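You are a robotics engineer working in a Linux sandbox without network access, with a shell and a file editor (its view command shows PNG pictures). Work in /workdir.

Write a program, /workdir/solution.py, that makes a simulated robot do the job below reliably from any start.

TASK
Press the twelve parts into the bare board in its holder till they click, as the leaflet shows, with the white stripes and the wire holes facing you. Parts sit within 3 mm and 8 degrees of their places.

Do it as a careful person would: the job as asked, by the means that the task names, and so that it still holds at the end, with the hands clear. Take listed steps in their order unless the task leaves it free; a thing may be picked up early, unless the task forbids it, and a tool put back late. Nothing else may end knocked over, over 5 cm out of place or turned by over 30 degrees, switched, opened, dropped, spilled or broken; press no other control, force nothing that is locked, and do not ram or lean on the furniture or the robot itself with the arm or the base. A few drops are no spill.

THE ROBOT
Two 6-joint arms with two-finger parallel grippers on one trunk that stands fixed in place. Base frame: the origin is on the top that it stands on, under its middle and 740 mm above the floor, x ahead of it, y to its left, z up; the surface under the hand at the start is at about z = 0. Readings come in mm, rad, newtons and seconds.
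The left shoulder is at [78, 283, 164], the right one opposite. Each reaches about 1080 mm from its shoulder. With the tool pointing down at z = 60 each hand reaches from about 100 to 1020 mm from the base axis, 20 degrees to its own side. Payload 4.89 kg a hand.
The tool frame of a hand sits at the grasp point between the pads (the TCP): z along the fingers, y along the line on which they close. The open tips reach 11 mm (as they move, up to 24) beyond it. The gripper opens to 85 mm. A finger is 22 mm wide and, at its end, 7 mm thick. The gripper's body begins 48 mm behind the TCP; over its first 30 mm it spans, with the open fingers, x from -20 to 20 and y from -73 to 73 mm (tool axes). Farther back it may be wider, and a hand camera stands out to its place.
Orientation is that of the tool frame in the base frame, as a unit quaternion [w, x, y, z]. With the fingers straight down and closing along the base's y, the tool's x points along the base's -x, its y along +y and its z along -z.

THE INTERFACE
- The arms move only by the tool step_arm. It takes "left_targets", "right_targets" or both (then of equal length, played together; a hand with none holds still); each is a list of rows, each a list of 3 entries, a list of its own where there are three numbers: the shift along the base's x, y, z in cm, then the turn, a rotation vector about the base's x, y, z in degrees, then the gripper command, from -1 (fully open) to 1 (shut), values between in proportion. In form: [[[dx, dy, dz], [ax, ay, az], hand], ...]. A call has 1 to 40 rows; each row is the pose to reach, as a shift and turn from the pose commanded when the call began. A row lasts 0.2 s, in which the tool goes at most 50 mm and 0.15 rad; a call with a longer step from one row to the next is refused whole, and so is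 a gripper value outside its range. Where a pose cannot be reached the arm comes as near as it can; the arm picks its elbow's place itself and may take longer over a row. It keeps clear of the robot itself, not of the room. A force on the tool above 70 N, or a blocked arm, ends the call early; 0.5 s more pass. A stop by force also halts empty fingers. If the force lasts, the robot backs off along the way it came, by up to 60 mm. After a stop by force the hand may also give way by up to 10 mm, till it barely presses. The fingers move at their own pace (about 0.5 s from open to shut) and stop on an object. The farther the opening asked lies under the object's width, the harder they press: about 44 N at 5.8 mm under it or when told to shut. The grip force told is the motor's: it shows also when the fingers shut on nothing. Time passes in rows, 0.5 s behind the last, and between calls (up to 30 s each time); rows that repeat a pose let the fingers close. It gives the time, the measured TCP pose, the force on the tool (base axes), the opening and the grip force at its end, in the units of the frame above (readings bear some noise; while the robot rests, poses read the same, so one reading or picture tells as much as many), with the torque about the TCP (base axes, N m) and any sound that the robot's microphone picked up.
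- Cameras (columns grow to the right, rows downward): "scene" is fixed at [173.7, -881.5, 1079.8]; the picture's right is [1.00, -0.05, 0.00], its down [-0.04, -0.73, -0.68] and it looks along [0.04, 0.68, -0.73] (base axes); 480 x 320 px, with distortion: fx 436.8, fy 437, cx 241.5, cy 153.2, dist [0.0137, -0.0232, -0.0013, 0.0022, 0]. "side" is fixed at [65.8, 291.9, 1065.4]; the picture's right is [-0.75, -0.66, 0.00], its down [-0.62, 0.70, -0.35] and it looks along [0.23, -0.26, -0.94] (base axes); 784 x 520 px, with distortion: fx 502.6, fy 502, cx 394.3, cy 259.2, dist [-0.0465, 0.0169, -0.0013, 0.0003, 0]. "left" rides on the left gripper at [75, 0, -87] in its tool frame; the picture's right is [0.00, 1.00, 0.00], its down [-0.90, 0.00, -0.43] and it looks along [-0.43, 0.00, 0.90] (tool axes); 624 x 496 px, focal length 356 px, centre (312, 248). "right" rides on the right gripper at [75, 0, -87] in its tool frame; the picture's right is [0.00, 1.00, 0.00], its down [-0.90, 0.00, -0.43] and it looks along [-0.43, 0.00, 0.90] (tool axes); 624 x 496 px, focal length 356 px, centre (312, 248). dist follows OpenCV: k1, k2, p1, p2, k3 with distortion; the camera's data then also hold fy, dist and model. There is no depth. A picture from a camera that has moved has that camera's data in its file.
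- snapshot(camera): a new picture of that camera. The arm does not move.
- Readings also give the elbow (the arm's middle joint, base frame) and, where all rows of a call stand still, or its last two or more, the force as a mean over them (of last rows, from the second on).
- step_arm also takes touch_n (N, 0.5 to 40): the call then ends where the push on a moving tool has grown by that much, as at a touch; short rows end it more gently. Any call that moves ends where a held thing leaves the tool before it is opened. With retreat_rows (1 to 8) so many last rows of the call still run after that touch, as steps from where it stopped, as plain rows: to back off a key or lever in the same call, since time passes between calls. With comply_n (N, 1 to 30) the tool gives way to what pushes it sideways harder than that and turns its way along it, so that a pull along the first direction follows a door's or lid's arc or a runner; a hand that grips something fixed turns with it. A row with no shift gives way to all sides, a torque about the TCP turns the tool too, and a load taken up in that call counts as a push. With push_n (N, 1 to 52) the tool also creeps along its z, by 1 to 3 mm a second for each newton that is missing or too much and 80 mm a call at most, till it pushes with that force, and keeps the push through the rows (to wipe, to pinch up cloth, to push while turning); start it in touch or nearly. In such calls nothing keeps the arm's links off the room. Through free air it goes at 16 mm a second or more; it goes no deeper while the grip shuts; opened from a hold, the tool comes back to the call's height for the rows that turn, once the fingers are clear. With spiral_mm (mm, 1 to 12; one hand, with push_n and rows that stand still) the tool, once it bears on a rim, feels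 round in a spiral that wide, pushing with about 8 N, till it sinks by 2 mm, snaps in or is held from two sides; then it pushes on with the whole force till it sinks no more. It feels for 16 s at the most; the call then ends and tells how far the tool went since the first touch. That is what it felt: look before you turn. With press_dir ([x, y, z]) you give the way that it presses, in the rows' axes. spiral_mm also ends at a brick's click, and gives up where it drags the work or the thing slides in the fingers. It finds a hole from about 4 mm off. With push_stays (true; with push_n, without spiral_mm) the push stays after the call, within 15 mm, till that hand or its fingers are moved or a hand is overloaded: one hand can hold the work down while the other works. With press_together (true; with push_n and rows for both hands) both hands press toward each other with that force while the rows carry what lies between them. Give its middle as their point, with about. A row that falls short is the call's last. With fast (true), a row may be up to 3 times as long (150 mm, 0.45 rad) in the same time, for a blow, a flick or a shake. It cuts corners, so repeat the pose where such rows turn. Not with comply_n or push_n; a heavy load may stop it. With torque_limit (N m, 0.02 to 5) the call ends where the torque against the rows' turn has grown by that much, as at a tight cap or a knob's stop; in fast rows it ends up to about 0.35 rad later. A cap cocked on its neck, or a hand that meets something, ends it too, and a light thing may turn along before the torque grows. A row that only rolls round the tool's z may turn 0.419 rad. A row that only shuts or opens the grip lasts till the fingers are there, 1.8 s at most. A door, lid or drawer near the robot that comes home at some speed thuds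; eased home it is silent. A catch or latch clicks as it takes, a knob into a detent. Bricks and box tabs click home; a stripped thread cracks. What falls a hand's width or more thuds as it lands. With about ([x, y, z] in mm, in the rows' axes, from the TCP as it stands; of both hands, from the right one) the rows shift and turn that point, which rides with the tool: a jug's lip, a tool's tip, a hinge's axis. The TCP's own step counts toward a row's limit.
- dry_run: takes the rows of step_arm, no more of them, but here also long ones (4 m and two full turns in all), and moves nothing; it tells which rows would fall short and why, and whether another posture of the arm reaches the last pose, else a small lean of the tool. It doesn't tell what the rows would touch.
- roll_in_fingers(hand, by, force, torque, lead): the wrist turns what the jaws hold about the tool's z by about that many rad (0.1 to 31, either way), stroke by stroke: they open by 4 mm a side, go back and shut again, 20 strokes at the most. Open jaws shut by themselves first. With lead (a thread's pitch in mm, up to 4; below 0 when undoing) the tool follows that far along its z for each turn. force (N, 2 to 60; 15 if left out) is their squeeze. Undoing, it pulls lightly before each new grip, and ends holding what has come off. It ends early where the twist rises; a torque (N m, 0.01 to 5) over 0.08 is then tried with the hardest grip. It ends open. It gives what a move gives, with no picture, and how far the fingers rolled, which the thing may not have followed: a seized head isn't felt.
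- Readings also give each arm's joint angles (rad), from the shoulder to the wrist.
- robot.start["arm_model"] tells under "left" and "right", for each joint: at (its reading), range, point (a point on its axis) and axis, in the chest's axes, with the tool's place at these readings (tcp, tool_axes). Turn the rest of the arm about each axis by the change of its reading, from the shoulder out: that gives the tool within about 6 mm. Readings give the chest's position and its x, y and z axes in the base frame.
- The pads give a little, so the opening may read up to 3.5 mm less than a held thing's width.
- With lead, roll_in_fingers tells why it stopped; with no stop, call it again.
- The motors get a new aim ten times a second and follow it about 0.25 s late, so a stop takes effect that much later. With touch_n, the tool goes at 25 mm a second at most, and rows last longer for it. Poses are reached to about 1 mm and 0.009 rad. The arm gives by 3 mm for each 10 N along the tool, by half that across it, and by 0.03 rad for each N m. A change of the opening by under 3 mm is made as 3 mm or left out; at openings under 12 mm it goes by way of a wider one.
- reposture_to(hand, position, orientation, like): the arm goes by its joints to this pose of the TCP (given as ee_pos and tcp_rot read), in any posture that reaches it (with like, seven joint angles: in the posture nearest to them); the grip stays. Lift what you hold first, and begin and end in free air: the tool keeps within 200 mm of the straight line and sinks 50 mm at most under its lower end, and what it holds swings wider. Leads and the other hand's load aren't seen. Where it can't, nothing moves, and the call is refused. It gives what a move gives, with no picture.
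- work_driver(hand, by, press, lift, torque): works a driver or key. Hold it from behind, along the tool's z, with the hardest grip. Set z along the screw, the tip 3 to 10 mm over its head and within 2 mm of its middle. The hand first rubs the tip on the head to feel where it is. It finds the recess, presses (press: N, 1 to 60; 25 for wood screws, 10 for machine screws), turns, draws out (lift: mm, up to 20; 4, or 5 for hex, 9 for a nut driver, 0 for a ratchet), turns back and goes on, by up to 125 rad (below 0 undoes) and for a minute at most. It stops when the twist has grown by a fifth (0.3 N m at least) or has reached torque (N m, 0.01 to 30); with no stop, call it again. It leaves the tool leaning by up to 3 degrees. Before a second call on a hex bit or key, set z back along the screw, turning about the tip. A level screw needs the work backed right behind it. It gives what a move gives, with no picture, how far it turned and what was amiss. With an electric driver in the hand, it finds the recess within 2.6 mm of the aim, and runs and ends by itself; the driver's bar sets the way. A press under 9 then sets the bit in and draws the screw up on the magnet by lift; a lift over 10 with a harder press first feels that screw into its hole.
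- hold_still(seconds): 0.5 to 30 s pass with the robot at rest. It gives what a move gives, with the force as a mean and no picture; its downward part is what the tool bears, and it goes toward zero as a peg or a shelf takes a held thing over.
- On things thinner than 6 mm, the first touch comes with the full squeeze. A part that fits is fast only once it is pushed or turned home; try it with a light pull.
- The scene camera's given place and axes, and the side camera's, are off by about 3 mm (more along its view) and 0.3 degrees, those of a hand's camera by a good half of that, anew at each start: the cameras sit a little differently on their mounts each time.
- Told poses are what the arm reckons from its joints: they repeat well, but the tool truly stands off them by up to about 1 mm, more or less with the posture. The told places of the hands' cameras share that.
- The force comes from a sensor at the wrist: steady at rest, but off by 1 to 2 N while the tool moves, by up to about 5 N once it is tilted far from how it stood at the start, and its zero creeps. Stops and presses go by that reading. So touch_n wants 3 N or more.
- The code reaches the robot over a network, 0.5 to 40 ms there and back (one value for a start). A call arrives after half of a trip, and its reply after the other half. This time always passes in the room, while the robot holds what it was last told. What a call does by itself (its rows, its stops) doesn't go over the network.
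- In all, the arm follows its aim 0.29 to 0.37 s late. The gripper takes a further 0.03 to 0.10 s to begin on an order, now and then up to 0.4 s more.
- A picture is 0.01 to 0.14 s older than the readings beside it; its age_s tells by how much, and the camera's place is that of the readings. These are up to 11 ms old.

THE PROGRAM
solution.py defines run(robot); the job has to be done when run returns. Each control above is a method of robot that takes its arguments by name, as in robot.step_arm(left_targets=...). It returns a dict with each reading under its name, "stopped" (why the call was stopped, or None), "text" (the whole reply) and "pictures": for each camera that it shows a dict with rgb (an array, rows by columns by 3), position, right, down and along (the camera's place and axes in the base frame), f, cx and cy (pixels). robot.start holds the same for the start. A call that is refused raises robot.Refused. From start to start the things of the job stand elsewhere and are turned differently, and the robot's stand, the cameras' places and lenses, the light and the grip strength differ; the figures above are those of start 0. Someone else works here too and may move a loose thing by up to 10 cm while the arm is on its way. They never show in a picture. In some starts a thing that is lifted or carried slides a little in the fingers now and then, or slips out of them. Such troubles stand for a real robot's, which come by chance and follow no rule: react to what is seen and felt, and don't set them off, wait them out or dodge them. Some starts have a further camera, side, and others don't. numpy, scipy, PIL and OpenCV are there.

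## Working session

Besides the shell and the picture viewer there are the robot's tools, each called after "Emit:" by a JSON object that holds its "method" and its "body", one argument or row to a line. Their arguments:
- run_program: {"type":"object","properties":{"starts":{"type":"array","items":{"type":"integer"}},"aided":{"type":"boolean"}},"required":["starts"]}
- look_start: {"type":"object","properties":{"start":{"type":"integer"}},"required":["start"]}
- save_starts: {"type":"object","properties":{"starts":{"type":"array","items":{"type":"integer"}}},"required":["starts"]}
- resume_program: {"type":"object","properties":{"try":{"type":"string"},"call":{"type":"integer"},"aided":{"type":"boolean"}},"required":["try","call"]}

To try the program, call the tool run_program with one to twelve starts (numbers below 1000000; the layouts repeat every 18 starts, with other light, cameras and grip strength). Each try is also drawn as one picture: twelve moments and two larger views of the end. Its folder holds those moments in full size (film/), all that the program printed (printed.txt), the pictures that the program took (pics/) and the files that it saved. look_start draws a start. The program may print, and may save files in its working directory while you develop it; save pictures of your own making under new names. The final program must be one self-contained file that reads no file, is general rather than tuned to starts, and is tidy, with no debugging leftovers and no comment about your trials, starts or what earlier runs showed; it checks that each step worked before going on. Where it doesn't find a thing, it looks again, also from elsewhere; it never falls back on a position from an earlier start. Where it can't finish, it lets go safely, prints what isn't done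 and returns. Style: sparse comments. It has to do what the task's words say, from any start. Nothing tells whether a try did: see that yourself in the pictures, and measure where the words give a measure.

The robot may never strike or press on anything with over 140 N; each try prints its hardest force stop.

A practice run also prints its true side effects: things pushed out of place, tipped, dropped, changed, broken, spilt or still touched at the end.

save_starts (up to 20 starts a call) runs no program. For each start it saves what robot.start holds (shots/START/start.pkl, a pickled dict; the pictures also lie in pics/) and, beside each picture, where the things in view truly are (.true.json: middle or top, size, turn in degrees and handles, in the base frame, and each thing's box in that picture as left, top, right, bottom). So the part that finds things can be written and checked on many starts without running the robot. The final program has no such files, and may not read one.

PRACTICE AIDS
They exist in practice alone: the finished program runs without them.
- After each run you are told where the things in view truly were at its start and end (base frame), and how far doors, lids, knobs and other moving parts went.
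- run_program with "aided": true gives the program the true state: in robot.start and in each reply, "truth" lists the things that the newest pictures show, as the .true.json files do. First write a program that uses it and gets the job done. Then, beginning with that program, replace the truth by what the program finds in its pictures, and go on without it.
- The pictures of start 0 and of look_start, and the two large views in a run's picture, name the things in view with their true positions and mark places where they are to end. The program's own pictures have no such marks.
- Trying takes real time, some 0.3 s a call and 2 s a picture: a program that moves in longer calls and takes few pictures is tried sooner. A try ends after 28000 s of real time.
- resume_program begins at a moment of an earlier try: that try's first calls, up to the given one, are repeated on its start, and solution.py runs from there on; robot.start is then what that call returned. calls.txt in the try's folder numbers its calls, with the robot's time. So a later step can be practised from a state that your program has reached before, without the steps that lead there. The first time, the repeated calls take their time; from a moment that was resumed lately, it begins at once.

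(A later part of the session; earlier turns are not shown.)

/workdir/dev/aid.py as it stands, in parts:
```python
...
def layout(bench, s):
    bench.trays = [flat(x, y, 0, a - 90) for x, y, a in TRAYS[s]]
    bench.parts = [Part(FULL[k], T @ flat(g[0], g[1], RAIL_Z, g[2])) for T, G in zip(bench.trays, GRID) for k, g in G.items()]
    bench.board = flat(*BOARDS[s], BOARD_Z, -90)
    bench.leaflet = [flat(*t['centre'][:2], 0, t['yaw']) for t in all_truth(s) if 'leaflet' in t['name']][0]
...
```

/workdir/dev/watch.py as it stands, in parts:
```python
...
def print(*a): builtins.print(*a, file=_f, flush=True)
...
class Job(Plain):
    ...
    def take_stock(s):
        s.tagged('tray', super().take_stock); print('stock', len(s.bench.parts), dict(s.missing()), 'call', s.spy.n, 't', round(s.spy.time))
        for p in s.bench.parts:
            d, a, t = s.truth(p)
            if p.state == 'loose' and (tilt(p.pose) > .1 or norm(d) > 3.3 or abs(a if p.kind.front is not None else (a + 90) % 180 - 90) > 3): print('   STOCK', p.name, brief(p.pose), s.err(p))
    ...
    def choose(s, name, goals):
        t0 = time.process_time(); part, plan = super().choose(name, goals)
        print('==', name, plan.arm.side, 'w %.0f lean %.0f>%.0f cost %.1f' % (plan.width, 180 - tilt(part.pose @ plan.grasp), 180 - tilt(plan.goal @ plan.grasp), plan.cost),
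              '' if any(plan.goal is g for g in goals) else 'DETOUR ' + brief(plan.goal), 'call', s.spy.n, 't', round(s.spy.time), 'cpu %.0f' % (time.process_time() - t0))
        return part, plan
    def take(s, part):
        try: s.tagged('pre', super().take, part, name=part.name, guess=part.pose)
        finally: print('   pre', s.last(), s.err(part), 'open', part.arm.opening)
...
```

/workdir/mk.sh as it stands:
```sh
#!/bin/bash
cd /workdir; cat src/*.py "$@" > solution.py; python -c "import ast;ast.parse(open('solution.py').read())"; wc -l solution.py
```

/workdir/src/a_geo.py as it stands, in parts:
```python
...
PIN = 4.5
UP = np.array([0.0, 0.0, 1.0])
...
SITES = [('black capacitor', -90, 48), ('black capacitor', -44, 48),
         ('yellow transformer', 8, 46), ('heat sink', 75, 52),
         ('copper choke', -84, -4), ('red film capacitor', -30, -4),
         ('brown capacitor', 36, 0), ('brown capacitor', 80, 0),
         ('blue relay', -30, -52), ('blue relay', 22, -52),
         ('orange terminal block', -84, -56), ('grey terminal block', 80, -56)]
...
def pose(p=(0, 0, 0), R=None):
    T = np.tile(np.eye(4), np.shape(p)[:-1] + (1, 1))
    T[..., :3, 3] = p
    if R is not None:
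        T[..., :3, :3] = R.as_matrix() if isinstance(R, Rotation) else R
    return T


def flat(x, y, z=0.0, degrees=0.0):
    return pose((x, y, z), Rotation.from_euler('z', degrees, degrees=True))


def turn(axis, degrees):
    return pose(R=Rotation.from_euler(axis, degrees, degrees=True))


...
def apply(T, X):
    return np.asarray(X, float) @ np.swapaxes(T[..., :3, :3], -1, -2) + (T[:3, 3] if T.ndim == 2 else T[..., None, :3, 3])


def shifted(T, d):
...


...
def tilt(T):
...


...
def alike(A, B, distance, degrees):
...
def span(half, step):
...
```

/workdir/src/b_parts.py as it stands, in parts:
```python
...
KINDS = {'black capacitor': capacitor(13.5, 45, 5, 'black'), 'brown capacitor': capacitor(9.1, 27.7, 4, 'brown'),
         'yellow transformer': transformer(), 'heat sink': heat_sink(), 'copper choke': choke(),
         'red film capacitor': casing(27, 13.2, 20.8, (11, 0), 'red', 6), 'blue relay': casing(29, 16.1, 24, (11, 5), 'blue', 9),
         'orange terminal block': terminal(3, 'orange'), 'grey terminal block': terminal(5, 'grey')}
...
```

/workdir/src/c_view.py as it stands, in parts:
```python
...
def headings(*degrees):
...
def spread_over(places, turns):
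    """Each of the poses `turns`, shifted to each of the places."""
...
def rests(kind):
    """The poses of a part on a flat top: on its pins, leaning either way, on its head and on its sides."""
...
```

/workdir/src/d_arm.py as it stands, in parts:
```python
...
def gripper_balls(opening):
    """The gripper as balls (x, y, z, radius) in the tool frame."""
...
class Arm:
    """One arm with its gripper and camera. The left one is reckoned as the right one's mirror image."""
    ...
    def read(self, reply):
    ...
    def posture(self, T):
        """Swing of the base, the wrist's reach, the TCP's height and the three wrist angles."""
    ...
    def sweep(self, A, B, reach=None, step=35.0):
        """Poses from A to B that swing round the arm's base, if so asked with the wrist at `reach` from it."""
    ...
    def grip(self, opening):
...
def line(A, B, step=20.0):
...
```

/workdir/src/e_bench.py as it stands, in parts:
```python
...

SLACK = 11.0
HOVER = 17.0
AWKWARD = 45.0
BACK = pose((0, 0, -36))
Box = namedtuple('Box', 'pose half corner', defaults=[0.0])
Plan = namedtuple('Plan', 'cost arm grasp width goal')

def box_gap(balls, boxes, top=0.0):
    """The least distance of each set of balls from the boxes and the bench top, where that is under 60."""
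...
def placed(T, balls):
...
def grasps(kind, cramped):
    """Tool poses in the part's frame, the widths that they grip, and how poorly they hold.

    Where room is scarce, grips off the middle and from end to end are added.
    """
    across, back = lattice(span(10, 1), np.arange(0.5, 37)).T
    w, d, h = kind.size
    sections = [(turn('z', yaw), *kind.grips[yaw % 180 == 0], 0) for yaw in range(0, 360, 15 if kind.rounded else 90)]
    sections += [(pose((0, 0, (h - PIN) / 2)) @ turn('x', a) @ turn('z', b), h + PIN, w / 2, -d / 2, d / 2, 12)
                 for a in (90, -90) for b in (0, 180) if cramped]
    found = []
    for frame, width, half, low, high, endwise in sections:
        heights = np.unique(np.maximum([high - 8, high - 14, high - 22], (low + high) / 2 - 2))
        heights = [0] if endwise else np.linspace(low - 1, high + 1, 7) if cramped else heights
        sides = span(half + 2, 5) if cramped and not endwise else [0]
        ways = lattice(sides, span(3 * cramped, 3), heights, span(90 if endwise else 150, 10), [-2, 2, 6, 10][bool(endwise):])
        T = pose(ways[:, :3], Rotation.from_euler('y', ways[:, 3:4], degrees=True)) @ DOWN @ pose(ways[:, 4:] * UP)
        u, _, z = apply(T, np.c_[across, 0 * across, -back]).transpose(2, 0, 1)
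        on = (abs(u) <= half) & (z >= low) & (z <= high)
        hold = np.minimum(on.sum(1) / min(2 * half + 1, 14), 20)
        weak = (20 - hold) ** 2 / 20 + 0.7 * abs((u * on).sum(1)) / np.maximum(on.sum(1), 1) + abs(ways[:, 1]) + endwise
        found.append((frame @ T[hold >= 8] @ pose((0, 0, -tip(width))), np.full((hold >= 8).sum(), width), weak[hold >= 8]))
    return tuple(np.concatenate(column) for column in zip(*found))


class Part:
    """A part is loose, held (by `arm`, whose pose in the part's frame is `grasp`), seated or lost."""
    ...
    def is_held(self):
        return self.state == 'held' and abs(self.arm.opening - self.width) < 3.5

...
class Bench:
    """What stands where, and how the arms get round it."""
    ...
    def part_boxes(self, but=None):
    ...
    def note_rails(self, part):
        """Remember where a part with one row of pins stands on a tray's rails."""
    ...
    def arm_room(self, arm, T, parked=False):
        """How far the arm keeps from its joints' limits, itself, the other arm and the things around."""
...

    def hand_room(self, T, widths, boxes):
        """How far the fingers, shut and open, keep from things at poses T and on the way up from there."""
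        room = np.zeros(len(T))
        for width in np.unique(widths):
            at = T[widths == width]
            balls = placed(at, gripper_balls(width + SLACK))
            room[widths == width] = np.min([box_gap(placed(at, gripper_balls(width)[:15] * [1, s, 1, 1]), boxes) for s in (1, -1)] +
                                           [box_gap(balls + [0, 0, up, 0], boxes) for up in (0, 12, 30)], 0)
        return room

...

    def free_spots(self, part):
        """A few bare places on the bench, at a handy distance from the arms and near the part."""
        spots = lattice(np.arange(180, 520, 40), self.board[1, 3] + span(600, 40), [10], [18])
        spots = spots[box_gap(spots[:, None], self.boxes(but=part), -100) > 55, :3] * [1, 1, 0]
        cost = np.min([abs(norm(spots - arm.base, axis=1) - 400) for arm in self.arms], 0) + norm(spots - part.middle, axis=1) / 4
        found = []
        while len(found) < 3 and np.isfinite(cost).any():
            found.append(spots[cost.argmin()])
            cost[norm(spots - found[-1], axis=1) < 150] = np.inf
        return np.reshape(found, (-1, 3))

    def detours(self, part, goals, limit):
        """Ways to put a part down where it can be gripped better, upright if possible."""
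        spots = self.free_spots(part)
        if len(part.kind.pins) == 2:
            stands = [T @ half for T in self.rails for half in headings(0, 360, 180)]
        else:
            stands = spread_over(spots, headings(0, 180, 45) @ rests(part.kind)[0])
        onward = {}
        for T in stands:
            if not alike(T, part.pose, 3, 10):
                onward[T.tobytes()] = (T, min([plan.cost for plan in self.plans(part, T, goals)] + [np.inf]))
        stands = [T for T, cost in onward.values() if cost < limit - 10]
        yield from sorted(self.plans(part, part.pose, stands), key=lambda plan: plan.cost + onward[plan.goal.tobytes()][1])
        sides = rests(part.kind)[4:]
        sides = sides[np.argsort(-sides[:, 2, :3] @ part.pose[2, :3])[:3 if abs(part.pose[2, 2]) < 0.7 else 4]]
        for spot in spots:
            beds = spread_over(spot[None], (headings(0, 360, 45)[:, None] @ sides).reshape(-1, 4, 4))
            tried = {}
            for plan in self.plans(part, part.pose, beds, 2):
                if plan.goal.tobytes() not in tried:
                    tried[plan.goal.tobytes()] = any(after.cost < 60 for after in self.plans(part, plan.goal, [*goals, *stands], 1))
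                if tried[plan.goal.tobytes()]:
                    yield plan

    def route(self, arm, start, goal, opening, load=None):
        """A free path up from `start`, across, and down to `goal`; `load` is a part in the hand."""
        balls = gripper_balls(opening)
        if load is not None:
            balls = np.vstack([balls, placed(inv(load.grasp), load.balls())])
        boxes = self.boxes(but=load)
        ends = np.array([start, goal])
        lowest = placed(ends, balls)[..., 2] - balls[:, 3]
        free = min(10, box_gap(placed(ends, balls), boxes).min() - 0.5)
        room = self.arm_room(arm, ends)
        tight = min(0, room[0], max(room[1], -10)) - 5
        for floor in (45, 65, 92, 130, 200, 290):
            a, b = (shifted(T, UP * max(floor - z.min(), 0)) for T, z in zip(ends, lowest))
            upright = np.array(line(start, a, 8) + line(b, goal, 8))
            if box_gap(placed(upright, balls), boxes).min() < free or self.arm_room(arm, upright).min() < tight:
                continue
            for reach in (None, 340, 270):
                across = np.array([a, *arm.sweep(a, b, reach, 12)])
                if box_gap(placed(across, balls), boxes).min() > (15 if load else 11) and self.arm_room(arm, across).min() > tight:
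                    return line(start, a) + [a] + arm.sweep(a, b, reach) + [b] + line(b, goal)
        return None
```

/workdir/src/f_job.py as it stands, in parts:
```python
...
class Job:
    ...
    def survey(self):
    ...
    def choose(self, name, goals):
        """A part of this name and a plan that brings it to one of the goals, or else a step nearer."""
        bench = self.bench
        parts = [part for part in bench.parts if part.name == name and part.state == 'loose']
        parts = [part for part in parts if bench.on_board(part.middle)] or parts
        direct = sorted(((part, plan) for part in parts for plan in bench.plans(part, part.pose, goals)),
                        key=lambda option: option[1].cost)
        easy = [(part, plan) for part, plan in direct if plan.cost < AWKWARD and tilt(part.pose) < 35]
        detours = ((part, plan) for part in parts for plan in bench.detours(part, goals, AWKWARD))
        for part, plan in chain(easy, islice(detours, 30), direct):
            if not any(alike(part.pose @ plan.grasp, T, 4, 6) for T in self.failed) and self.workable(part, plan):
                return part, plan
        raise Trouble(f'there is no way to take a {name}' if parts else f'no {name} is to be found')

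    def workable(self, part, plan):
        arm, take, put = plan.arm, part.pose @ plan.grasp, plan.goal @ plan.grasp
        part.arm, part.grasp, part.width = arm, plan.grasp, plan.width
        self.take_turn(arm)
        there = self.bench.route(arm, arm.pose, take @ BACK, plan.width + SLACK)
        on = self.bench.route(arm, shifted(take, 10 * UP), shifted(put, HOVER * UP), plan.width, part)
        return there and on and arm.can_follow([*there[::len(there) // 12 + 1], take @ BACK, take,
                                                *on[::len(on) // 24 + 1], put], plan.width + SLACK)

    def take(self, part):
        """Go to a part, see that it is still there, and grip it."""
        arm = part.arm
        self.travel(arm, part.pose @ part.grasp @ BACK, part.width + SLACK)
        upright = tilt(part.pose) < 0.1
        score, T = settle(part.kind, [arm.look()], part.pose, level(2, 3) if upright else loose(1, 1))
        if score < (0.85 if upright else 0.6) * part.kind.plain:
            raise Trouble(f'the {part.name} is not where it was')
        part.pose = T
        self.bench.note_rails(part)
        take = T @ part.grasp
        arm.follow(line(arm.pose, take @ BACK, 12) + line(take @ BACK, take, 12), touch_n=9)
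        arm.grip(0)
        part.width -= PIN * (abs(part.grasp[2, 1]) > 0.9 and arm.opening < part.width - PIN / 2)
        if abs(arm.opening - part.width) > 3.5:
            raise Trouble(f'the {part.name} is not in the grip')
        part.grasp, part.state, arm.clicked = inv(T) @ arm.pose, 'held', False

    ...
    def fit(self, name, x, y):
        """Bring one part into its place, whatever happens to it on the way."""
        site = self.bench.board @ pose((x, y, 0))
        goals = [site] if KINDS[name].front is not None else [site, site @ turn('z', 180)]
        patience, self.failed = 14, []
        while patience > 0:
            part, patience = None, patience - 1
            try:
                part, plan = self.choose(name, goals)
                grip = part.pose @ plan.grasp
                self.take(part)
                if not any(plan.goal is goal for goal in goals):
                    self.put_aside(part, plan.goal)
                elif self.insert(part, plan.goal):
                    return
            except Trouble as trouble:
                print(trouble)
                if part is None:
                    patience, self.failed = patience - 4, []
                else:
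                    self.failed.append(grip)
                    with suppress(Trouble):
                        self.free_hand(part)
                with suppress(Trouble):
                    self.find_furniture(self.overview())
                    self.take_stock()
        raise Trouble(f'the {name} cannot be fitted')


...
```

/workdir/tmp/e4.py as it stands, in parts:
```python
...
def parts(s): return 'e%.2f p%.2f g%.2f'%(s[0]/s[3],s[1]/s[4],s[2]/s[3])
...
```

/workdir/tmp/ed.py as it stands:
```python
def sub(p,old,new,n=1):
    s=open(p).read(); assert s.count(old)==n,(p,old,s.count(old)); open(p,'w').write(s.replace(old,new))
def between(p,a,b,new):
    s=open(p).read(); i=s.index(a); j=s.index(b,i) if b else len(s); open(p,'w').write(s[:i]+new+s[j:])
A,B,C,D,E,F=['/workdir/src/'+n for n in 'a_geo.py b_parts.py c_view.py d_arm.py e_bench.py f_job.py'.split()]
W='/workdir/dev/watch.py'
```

```bash
cd /workdir; export OMP_NUM_THREADS=1; python - <<'X'
exec(open('tmp/ed.py').read())
sub(E,"sides = span(half + 2, 5) if cramped and not endwise else [0]","sides = span(4, 4) if endwise else span(half + 2, 5) if cramped else [0]")
sub(E,"'cost arm grasp width goal'","'cost arm grasp width slack goal'")
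between(E,"    def hand_room(","    def free_spots",'''    def hand_room(self, T, widths, slack, boxes):
        """How far the fingers, shut and open, keep from things at poses T and on the way up from there."""
        room = np.zeros(len(T))
        for width in np.unique(widths):
            at = T[widths == width]
            balls = placed(at, gripper_balls(width + slack))
            room[widths == width] = np.min([box_gap(placed(at, gripper_balls(width)[:15] * [1, s, 1, 1]), boxes) for s in (1, -1)] +
                                           [box_gap(balls + [0, 0, up, 0], boxes) for up in (0, 12, 30)], 0)
        return room

    def strain(self, T, widths, boxes, cramped=False):
        """For each arm and each tool pose: how awkward it is to grip or let go there; infinite where it can't be done."""
        costs = np.full((2, len(T)), np.inf)
        lean, roll = 180 - tilt(T), abs(T[:, 2, 1])
        ok = np.flatnonzero((lean < 63) & (roll < 0.45))
        room = self.hand_room(T[ok], widths[ok], TIGHT if cramped else SLACK, boxes)
        cost = (lean[ok] / 16) ** 2 + 2.5 * np.maximum(4 - room, 0) ** 2 + 30 * roll[ok]
        free = room > (-1.2 if cramped else 0.8)
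        ok, cost = ok[free], cost[free]
        for k, arm in enumerate(self.arms if len(ok) else []):
            room = np.min([self.arm_room(arm, S, True) for S in (T[ok], T[ok] @ BACK, shifted(T[ok], 60 * UP))], 0)
            far = np.maximum(arm.posture(T[ok])[:, 1] - 550, 0)
            costs[k, ok] = np.where(room < -10, np.inf, cost + (np.maximum(30 - room, 0) / 14) ** 2 + (far / 90) ** 2)
        return costs

    def plans(self, part, start, goals, limit=6, cramped=False):
        """The best ways to take a part from `start` to one of the poses `goals`."""
        G, widths, weak = grasps(part.kind, cramped)
        boxes = self.boxes(but=part)
        goals = [goal for goal in goals if box_gap(placed(goal, part.balls()), self.part_boxes(but=part), -100) > 1]
        taking = self.strain(start @ G, widths, boxes, cramped) + weak
        keep = np.argsort(taking.min(0))[:min(np.isfinite(taking).any(0).sum(), 3000)]
        G, widths, taking = G[keep], widths[keep], taking[:, keep]
        found = []
        for goal in goals if len(G) else []:
            cost = taking + self.strain(goal @ G, widths, boxes)
            for k, arm in enumerate(self.arms):
                way = abs(arm.posture(goal @ G) - arm.posture(start @ G))
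                cost[k] += np.maximum(way[:, 3:].max(1), 2 * way[:, 0])
                for _ in range(limit):
                    i = cost[k].argmin()
                    if np.isfinite(cost[k, i]):
                        found.append(Plan(cost[k, i], arm, G[i], widths[i], TIGHT if cramped else SLACK, goal))
                        cost[k, abs(G[:, :3, :3] - G[i, :3, :3]).max((1, 2)) < 0.01] = np.inf
        return sorted(found, key=lambda plan: plan.cost)

''')
between(E,"        yield from sorted(self.plans(part, part.pose, stands)","    def route(",'''        sides = rests(part.kind)[4:]
        sides = sides[np.argsort(-sides[:, 2, :3] @ part.pose[2, :3])[:3 if abs(part.pose[2, 2]) < 0.7 else 4]]
        sides = (headings(0, 360, 45)[:, None] @ sides).reshape(-1, 4, 4)
        for cramped in (False, True):
            yield from sorted(self.plans(part, part.pose, stands, 6, cramped), key=lambda plan: plan.cost + onward[plan.goal.tobytes()])
            for spot in spots:
                for plan in self.plans(part, part.pose, spread_over(spot[None], sides), 2, cramped):
                    if plan.goal.tobytes() not in onward:
                        onward[plan.goal.tobytes()] = self.least_cost(part, plan.goal, stands or goals)
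                    if onward[plan.goal.tobytes()] < 60:
                        yield plan

''')
between(E,"        onward = {}\n","        sides = rests(part.kind)[4:]",'''        onward = {T.tobytes(): self.least_cost(part, T, goals) for T in stands if not alike(T, part.pose, 3, 10)}
        stands = [T for T in stands if onward.get(T.tobytes(), np.inf) < AWKWARD - 10]
''')
sub(E,"    def free_spots(",'''    def least_cost(self, part, start, goals):
        return min((plan.cost for plan in self.plans(part, start, goals, 1)), default=np.inf)

    def free_spots(''')
sub(E,"def detours(self, part, goals, limit):","def detours(self, part, goals):")
sub(F,"bench.detours(part, goals, AWKWARD)","bench.detours(part, goals)")
sub(E,"SLACK = 11.0\n","SLACK, TIGHT = 11.0, 6.0\n")
sub(E,"return line(start, a) + [a] + arm.sweep(a, b, reach) + [b] + line(b, goal)","return line(start, a) + [a] * 2 + arm.sweep(a, b, reach) + [b] * 2 + line(b, goal)")
sub(E,"abs(self.arm.opening - self.width) < 3.5","abs(self.arm.opening - self.width) < 3 + PIN")
sub(F,"take @ BACK, plan.width + SLACK)\n","take @ BACK, plan.width + plan.slack)\n")
sub(F,"def take(self, part):","def take(self, part, slack):")
sub(F,"part.grasp @ BACK, part.width + SLACK)","part.grasp @ BACK, part.width + slack)")
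sub(F,"self.take(part)","self.take(part, plan.slack)")
sub(F,"        part.grasp, part.state, arm.clicked = inv(T) @ arm.pose, 'held', False",'''        aside = apply(inv(part.grasp), part.kind.middle)[1]
        part.grasp, part.state, arm.clicked = inv(T) @ arm.pose @ pose((0, aside, 0)), 'held', False''')
sub(W,"def take(s, part):","def take(s, part, slack):"); sub(W,"super().take, part,","super().take, part, slack,")
sub(W,"'w %.0f lean","'w %.0f+%.0f lean"); sub(W,"% (plan.width,","% (plan.width, plan.slack,")
X
sed -n '/def detours/,/def route/p' src/e_bench.py; cat tmp/plan.py | head -40
```

```text
    def detours(self, part, goals):
        """Ways to put a part down where it can be gripped better, upright if possible."""
        spots = self.free_spots(part)
        if len(part.kind.pins) == 2:
            stands = [T @ half for T in self.rails for half in headings(0, 360, 180)]
        else:
            stands = spread_over(spots, headings(0, 180, 45) @ rests(part.kind)[0])
        onward = {T.tobytes(): self.least_cost(part, T, goals) for T in stands if not alike(T, part.pose, 3, 10)}
        stands = [T for T in stands if onward.get(T.tobytes(), np.inf) < AWKWARD - 10]
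        sides = rests(part.kind)[4:]
        sides = sides[np.argsort(-sides[:, 2, :3] @ part.pose[2, :3])[:3 if abs(part.pose[2, 2]) < 0.7 else 4]]
        sides = (headings(0, 360, 45)[:, None] @ sides).reshape(-1, 4, 4)
        for cramped in (False, True):
            yield from sorted(self.plans(part, part.pose, stands, 6, cramped), key=lambda plan: plan.cost + onward[plan.goal.tobytes()])
            for spot in spots:
                for plan in self.plans(part, part.pose, spread_over(spot[None], sides), 2, cramped):
                    if plan.goal.tobytes() not in onward:
                        onward[plan.goal.tobytes()] = self.least_cost(part, plan.goal, stands or goals)
                    if onward[plan.goal.tobytes()] < 60:
                        yield plan

    def route(self, arm, start, goal, opening, load=None):
exec(open('/workdir/dev/load.py').read())
import sys
class R: start=pickle.load(open('shots/3/start.pkl','rb'))
arms=[Arm(R,s) for s in('left','right')]
for a in arms: a.pose=a.rest
for s in map(int,sys.argv[1:]):
    b=Bench(arms); layout(b,s); t=time.time(); out=[]
    for name,x,y in SITES:
        site=b.board@pose((x,y,0)); goals=[site] if KINDS[name].front is not None else [site,site@turn('z',180)]
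        c=[(pl,p) for p in b.parts if p.name==name and p.state=='loose' for pl in b.plans(p,p.pose,goals)[:1]]
        if not c: out.append(name[:3]+' NONE'); continue
        pl,p=min(c,key=lambda c:c[0].cost); p.grasp=pl.grasp
        r1=b.route(pl.arm,pl.arm.pose,p.pose@pl.grasp@BACK,pl.width+SLACK)
        r2=b.route(pl.arm,shifted(p.pose@pl.grasp,8*UP),shifted(pl.goal@pl.grasp,16*UP),pl.width,p)
        out.append('%s %s%d l%d c%.0f%s'%(name[:3],pl.arm.side[0],pl.width,round(180-tilt(pl.grasp)),pl.cost,'' if r1 and r2 else ' NOROUTE'))
        p.pose=pl.goal; p.state='seated'
    print(s,'%.0fs'%(time.time()-t),'|'.join(out),flush=True)
```

```bash
cd /workdir; export OMP_NUM_THREADS=1; cat > dev/resume.py <<'E'
import os
def _run(spy):
    if 'arm_model' not in spy.start: spy.start = dict(spy.start, arm_model=MODEL)
    if 'left' not in spy.start.get('pictures', {}): spy.start = dict(spy.start, pictures=spy.robot.snapshot(camera='left')['pictures'])
    job = Job(spy); job.drops = 9; bench = job.bench
    for arm in job.arms: arm.grip(40)
    job.survey()
    for name, x, y in SITES[:DONE]:
        p = Part(name, bench.board @ pose((x, y, 0))); p.state = 'seated'; bench.parts.append(p)
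    p = Part(SITES[DONE][0], pose(HINT)); p.state = 'lost'; bench.parts.append(p)
    job.take_stock()
    p = Part(SITES[DONE][0], flat(*RAIL)); bench.note_rails(p)
    for site in SITES[DONE:UPTO]: job.fit(*site)
E
python - <<'E'
import pickle
s=pickle.load(open('/workdir/shots/3/start.pkl','rb'))
m={h:{'point':[list(map(float,s['arm_model'][h]['point'][0]))]} for h in('left','right')}
open('/workdir/dev/model.py','w').write('MODEL = %r\n'%m); print(m)
E
echo "DONE, UPTO, HINT, RAIL = 7, 8, (332, 71, 39), (206, 316, 11, 23)" > dev/cfg.py; ./mk.sh dev/aid.py dev/watch.py dev/model.py dev/cfg.py dev/resume.py; (python tmp/plan.py 0 1 2 3 4 5 6 7 8 > tmp/o0 & python tmp/plan.py 9 10 11 12 13 14 15 16 17 > tmp/o1; wait); cat tmp/o0 tmp/o1 | grep -c "NO"; cat tmp/o0 tmp/o1 | grep -o " c[0-9]*" | sort | uniq -c | sort -k2.2n | tail -8;  cat tmp/o0 tmp/o1 | cut -c1-8 | tr '\n' ' '; sed -n '300,312p' runs/018_start30/calls.txt
```

```text
{'left': {'point': [[60.0, 420.0, 0.0]]}, 'right': {'point': [[60.0, -420.0, 0.0]]}}
1546 solution.py
3
      6  c8
      7  c0
     11  c6
     19  c5
     24  c4
     35  c1
     37  c3
     57  c2
0 11s bl 1 9s bla 2 9s bla 3 10s bl 4 10s bl 5 9s bla 6 8s bla 7 9s bla 8 10s bl 9 10s bl 10 10s b 11 9s bl 12 8s bl 13 9s bl 14 11s b 15 10s b 16 8s bl 17 9s bl 300 594.6 s step_arm
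301 596.0 s step_arm
302 597.5 s step_arm
303 600.8 s step_arm
304 600.8 s dry_run
305 606.3 s step_arm
306 606.3 s dry_run
307 609.4 s step_arm
308 609.4 s snapshot
309 609.5 s dry_run
310 613.8 s step_arm
311 613.8 s snapshot
312 613.9 s dry_run
```

```bash
cd /workdir; grep -o "^[0-9]* \|[a-z]* [lr][0-9]* l[0-9]* c[0-9]* NOROUTE\|[a-z]* NONE" tmp/o0 tmp/o1 | grep -B1 NO; grep -c . tmp/o0; cat tmp/o0 tmp/o1 | grep -o " c[0-9][0-9]" | sort | uniq -c
```

```text
tmp/o0:0 
tmp/o0:ora r20 l20 c21 NOROUTE
--
tmp/o0:5 
tmp/o0:blu r16 l30 c17 NOROUTE
--
tmp/o1:12 
tmp/o1:blu r16 l30 c19 NOROUTE
tmp/o1:ora l14 l30 c19 NOROUTE
9
      3  c10
      1  c11
      3  c12
      1  c13
      2  c16
      1  c17
      2  c19
      1  c21
```

Emit:
{"method": "resume_program", "body": {
  "try": "018_start30",
  "call": 307,
  "aided": true
}}

```text
start 30: the program ran to its end; ended at 1452 s after 426 calls; force stops 0; side effects: none; picture: runs/019_start30/film.png
truly, at the start (base frame, mm): black capacitor middle [250.0, 408.0, 31.0], turned -67.0 degrees; black capacitor middle [239.0, -347.0, 31.0], turned 178.0 degrees; yellow transformer middle [303.0, 282.0, 27.0], turned 23.0 degrees; heat sink middle [244.0, -211.0, 28.0], turned -92.0 degrees; copper choke middle [233.0, 253.0, 26.0], turned -67.0 degrees; red film capacitor middle [168.0, -208.0, 19.0], turned -2.0 degrees; brown capacitor middle [206.0, 316.0, 23.0], turned 23.0 degrees; brown capacitor middle [242.0, -279.0, 23.0], turned -92.0 degrees; blue relay middle [277.0, 345.0, 21.0], turned -67.0 degrees; blue relay middle [163.0, -344.0, 21.0], turned -92.0 degrees; orange terminal block middle [180.0, 379.0, 20.0], turned -67.0 degrees; grey terminal block middle [166.0, -276.0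, 20.0], turned -92.0 degrees; leaflet middle [571.0, -88.0, 133.0], turned -98.0 degrees; left parts tray middle [241.0, 330.0, 6.0], turned -67.0 degrees
truly, at the end (base frame, mm): black capacitor middle [358.0, 110.0, 50.0], turned -90.0 degrees; black capacitor middle [358.0, 64.0, 50.0], turned -90.0 degrees; yellow transformer middle [356.0, 12.0, 46.0], turned 90.0 degrees; heat sink middle [362.0, -55.0, 47.0], turned -89.0 degrees; copper choke middle [306.0, 104.0, 45.0], turned -90.0 degrees; red film capacitor middle [306.0, 50.0, 38.0], turned -90.0 degrees; brown capacitor middle [310.0, -60.0, 42.0], turned -90.0 degrees; brown capacitor middle [310.0, -16.0, 42.0], turned -89.0 degrees; blue relay middle [277.0, 345.0, 21.0], turned -67.0 degrees; blue relay middle [163.0, -344.0, 21.0], turned -92.0 degrees; orange terminal block middle [180.0, 378.0, 20.0], turned -67.0 degrees; grey terminal block middle [166.0, -276.0, 20.0], turned -92.0 degrees; right parts tray middle [204.0, -278.0, 6.0], turned -92.0 degrees; leaflet middle [571.0, -88.0, 133.0], turned -98.0 degrees; left parts tray middle [241.0, 330.0, 6.0], turned -67.0 degrees
```

```bash
cd /workdir; cat runs/019_start30/dev.txt | sed 's/  */ /g' | cut -c1-170
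```

```text
trays ['[204 -275 0] yaw 88 tilt 0', '[245 334 0] yaw 112 tilt 0'] leaflet [573 -88 0] yaw -98 tilt 0
board right [309.67 20.6 ] -90.14
board left [311.64 20.55] -90.08
 dry right hand would fall short: row 6, 7, 8, 9, 10, 11, 12, 13, 14, 15, 16, 17, 18, 19, 20 (row 6: the arm would meet the robot's bod
 dry right hand would fall short: row 5, 6, 7, 8, 9, 10, 11, 12, 13, 14, 15, 16, 17, 18, 19, 20, 21 (row 5: the arm would meet the robo
 dry right hand would fall short: row 6, 7, 8, 9, 10, 11, 12, 13, 14, 15, 16, 17, 18, 19 (row 6: the arm would meet the robot's body; s
 exam True 0.79 v7 [278 346 10] yaw -68 tilt 0 err [-0.6 -1.1 1. ] yaw 0.7 tilt 0.0 call 114
 exam True 0.75 v7 [163 -344 11] yaw 88 tilt 0 err [0.3 0. 0.4] yaw 0.2 tilt 0.0 call 139
 exam True 0.64 v7 [181 380 10] yaw -67 tilt 0 err [-1.1 -1.5 0.8] yaw -0.1 tilt 0.0 call 164
 exam True 0.59 v7 [165 -276 12] yaw -93 tilt 0 err [ 0.6 -0.3 -0.5] yaw 0.6 tilt -0.0 call 191
 hunt brown capacitor [[332.0, 71.0, 51.0]]
 tile 0.63 [332. 72. 38.] 0.59 [333. 71. 42.]
 exam True 0.48 v7 [324 64 39] yaw -47 tilt 89 err [-0.3 -1.3 -0.7] yaw 0.5 tilt 0.6 call 229
stock 12 {} call 229 t 1037
 STOCK brown capacitor [324 64 39] yaw -47 tilt 89 err [-0.3 -1.3 -0.7] yaw 0.5 tilt 0.6
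== brown capacitor left w 18+6 lean 11>10 cost 75.0 DETOUR [420 289 9] yaw -0 tilt 90 call 232 t 1057 cpu 4
 pre s 0.60 d [ 1.8 -0.3 0.2] a 0.7 err [-2. -1.1 -0.8] yaw -0.2 tilt 0.0 open 17.5
 !! 240 1072 ['heard: thud', 'stopped in row 10 (left hand): the held thing left the tool; the commanded pose is now the measured one']
the left hand stopped in row 10 (left hand): the held thing left the tool; the commanded pose is now the measured one
trays ['[203 -276 0] yaw 88 tilt 0', '[241 334 0] yaw 112 tilt 0'] leaflet [572 -88 0] yaw -98 tilt 0
 hunt brown capacitor [[403.0, 200.0, 106.0]]
 tile 0.75 [337. 217. 9.] 0.62 [336. 217. 9.]
 exam True 0.71 v7 [340 206 8] yaw 11 tilt 90 err [-1.7 -1. 0.6] yaw 3.1 tilt 0.4 call 323
stock 12 {} call 323 t 1233
 STOCK brown capacitor [340 206 8] yaw 11 tilt 90 err [-1.7 -1. 0.6] yaw 3.1 tilt 0.4
 dry right hand would fall short: row 19, 20, 21, 22, 23, 24, 25, 26 (row 19: the arm would meet the other arm; short by 9.0 mm and 0.1
== brown capacitor left w 18+11 lean 7>0 cost 4.9 DETOUR [420 289 9] yaw -135 tilt 90 call 327 t 1251 cpu 3
 pre s 0.87 d [-0.7 0.4 0.1] a 8.4 err [-1. -1.4 0.6] yaw -0.1 tilt 0.1 open 17.9
 hover s 0.79 d [ 0.8 1.5 -3.9] a 9.0 err [-1.7 -2. 2.8] yaw -1.2 tilt 0.1
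 !! 339 1273 ["stopped in row 9 (left hand): the force on the tool changed by as much as was asked; the commanded pose now lies on the row's line, as far along as the too
 set_down 6
 exam True 0.69 v7 [423 288 9] yaw -1 tilt 89 err [-1.6 -1.5 0.3] yaw 1.5 tilt 0.5 call 364
== brown capacitor left w 18+11 lean 40>50 cost 27.8 DETOUR [206 316 11] yaw 23 tilt 0 call 365 t 1313 cpu 3
 pre s 0.59 d [-0.1 -1. -0.2] a 1.3 err [-1.5 -0.6 0.6] yaw -0.1 tilt -0.1 open 17.5
 hover s 0.56 d [-0.7 0.2 -2.6] a 1.4 err [-0.4 -0.7 5.3] yaw 0.5 tilt 1.6
 !! 379 1355 ["stopped in row 10 (left hand): the force on the tool changed by as much as was asked; the commanded pose now lies on the row's line, as far along as the to
 set_down 6
 dry left hand would fall short: row 4, 5, 6, 7, 8, 9, 10, 11, 12, 13, 14, 15, 16, 17, 18, 19, 20 (row 4: the arm would meet the robot'
 exam True 0.58 v7 [207 316 11] yaw 24 tilt 0 err [-0.8 -0.8 0.2] yaw -0.0 tilt -0.0 call 409
== brown capacitor left w 18+11 lean 20>20 cost 5.8 call 410 t 1405 cpu 1
 pre s 0.62 d [ 0.1 -0.3 0. ] a 0.0 err [-0.9 -0.5 0.2] yaw -0.0 tilt -0.0 open 17.5
 hover s 0.51 d [-0.8 1.1 -0.1] a 0.1 err [-0.8 -0.5 1.6] yaw -0.0 tilt -0.1
 press SNAP 4 [-0.7 -0. -2.4]
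 seat True s 0.54 d [-0.5 0.2 0. ] a 0.3 err [-1.5 -0.5 0.3] yaw 0.1 tilt 0.0
END 1451.8 cpu 146.388349428
```

```bash
cd /workdir; export OMP_NUM_THREADS=1; cat > tmp/plan.py <<'E'
exec(open('/workdir/dev/load.py').read())
import sys
class R: start=pickle.load(open('shots/3/start.pkl','rb'))
arms=[Arm(R,s) for s in('left','right')]
for a in arms: a.pose=a.rest
for s in map(int,sys.argv[1:]):
    b=Bench(arms); layout(b,s); t=time.time(); out=[]
    for name,x,y in SITES:
        site=b.board@pose((x,y,0)); goals=[site] if KINDS[name].front is not None else [site,site@turn('z',180)]
        c=sorted([(pl,p) for p in b.parts if p.name==name and p.state=='loose' for pl in b.plans(p,p.pose,goals)],key=lambda c:c[0].cost); why=''
        for pl,p in c:
            p.grasp=pl.grasp
            r1=b.route(pl.arm,pl.arm.pose,p.pose@pl.grasp@BACK,pl.width+SLACK)
            r2=b.route(pl.arm,shifted(p.pose@pl.grasp,10*UP),shifted(pl.goal@pl.grasp,17*UP),pl.width,p)
            if r1 and r2: break
            why+='(%d%d c%.0f)'%(bool(r1),bool(r2),pl.cost)
        else: out.append(name[:3]+' NONE'+why); continue
        if why or pl.cost>10: out.append('%s %s%d l%d c%.0f %s room %s'%(name[:3],pl.arm.side[0],pl.width,round(180-tilt(pl.grasp)),pl.cost,why,b.arm_room(pl.arm,np.array([p.pose@pl.grasp,pl.goal@pl.grasp])).round()))
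        p.pose=pl.goal; p.state='seated'
    if out: print(s,' | '.join(out),flush=True)
E
(python tmp/plan.py 0 1 2 3 4 5 6 7 8 > tmp/o0 & python tmp/plan.py 9 10 11 12 13 14 15 16 17 > tmp/o1; wait); cat tmp/o0 tmp/o1
```

```text
0 ora l20 l30 c21 (01 c21) room [13. 24.]
1 blu r29 l20 c12  room [ 5. 70.] | gre r33 l30 c12  room [13. 32.]
2 blu r29 l20 c16  room [-2. 52.]
5 blu r16 l40 c18 (10 c17)(10 c17) room [ 9. 28.]
6 cop l31 l20 c11  room [27. 24.] | blu r16 l30 c10  room [21. 41.]
11 red r13 l30 c16  room [13. 20.] | gre r33 l30 c10  room [27. 32.]
12 blu r16 l40 c20 (10 c19)(10 c19) room [ 2. 28.] | ora l14 l40 c20 (10 c19)(10 c19) room [ 4. 29.]
16 blu r29 l20 c13  room [ 7. 13.] | ora l20 l30 c12  room [19. 24.]
```

```bash
cd /workdir; export OMP_NUM_THREADS=1; sed -i 's/(15 if load else 11)/(CL if load else 11)/' src/e_bench.py; sed -i '1a CL=11' tmp/plan.py; python tmp/plan.py 5 12; sed -i 's/(CL if load else 11)/(15 if load else 11)/' src/e_bench.py; cat > tmp/p2.py <<'E'
exec(open('/workdir/dev/load.py').read())
class R: start=pickle.load(open('shots/3/start.pkl','rb'))
arms=[Arm(R,s) for s in('left','right')]
for a in arms: a.pose=a.rest
b=Bench(arms); layout(b,12)
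for n,(name,x,y) in enumerate(SITES):
    site=b.board@pose((x,y,0)); goals=[site] if KINDS[name].front is not None else [site,site@turn('z',180)]
    c=sorted([(pl,p) for p in b.parts if p.name==name and p.state=='loose' for pl in b.plans(p,p.pose,goals)],key=lambda c:c[0].cost)
    pl,p=c[0]
    if n in(9,10):
        print(name,p.pose[:3,3].round(),[(q.arm.side[0],q.width,round(180-tilt(q.grasp)),round(q.cost)) for q,_ in c])
        T=p.pose@pl.grasp; print([b.arm_room(pl.arm,shifted(T,z*UP)[None]).round()[0] for z in range(0,200,15)])
        T=pl.goal@pl.grasp; print([b.arm_room(pl.arm,shifted(T,z*UP)[None]).round()[0] for z in range(0,200,15)])
        for reach in (None,340,270):
          for z in (45,60,90,130):
            a,e=shifted(p.pose@pl.grasp,(z+19)*UP),shifted(T,z*UP); X=np.array([a,*pl.arm.sweep(a,e,reach,12)]); print(reach,z,b.arm_room(pl.arm,X).min().round(),end=' | ')
        print()
    p.pose=pl.goal; p.state='seated'
E
python tmp/p2.py
```

```text
5 blu r16 l30 c17  room [-5. 43.]
12 blu r16 l30 c19  room [-9. 45.] | ora l14 l30 c19  room [-6. 54.]
blue relay [ 164. -344.   11.] [('r', np.float64(16.1), 30, 19), ('r', np.float64(16.1), 30, 19), ('r', np.float64(16.1), 40, 20), ('r', np.float64(16.1), 40, 20), ('r', np.float64(16.1), 30, 21), ('r', np.float64(16.1), 40, 21), ('r', np.float64(16.1), 30, 21), ('r', np.float64(16.1), 40, 22), ('r', np.float64(29.0), 40, 23), ('r', np.float64(29.0), 40, 25), ('r', np.float64(29.0), 40, 25), ('r', np.float64(29.0), 40, 26)]
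[np.float64(-9.0), np.float64(-2.0), np.float64(-1.0), np.float64(-4.0), np.float64(-10.0), np.float64(-13.0), np.float64(-15.0), np.float64(-13.0), np.float64(-10.0), np.float64(-5.0), np.float64(2.0), np.float64(11.0), np.float64(21.0), np.float64(30.0)]
[np.float64(45.0), np.float64(110.0), np.float64(117.0), np.float64(122.0), np.float64(128.0), np.float64(132.0), np.float64(137.0), np.float64(140.0), np.float64(144.0), np.float64(149.0), np.float64(153.0), np.float64(157.0), np.float64(153.0), np.float64(146.0)]
None 45 -11.0 | None 60 -14.0 | None 90 -13.0 | None 130 2.0 | 340 45 -11.0 | 340 60 -14.0 | 340 90 -13.0 | 340 130 2.0 | 270 45 -11.0 | 270 60 -14.0 | 270 90 -13.0 | 270 130 2.0 | 
orange terminal block [180. 379.  11.] [('l', np.float64(14.0), 30, 19), ('l', np.float64(14.0), 30, 19), ('l', np.float64(14.0), 40, 20), ('l', np.float64(14.0), 40, 20), ('r', np.float64(20.1), 20, 24), ('l', np.float64(14.0), 50, 27), ('l', np.float64(14.0), 50, 33)]
[np.float64(-6.0), np.float64(2.0), np.float64(3.0), np.float64(-1.0), np.float64(-7.0), np.float64(-11.0), np.float64(-13.0), np.float64(-12.0), np.float64(-9.0), np.float64(-5.0), np.float64(2.0), np.float64(10.0), np.float64(20.0), np.float64(30.0)]
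[np.float64(54.0), np.float64(75.0), np.float64(127.0), np.float64(142.0), np.float64(157.0), np.float64(163.0), np.float64(167.0), np.float64(171.0), np.float64(174.0), np.float64(176.0), np.float64(176.0), np.float64(176.0), np.float64(176.0), np.float64(176.0)]
None 45 -8.0 | None 60 -12.0 | None 90 -12.0 | None 130 2.0 | 340 45 -8.0 | 340 60 -12.0 | 340 90 -12.0 | 340 130 2.0 | 270 45 -8.0 | 270 60 -12.0 | 270 90 -12.0 | 270 130 2.0 | 
```

```bash
cd /workdir; sed -i 's/^DROP = .*/DROP = 0.0/' dev/watch.py; ./mk.sh dev/aid.py dev/watch.py
```

```text
1531 solution.py
```

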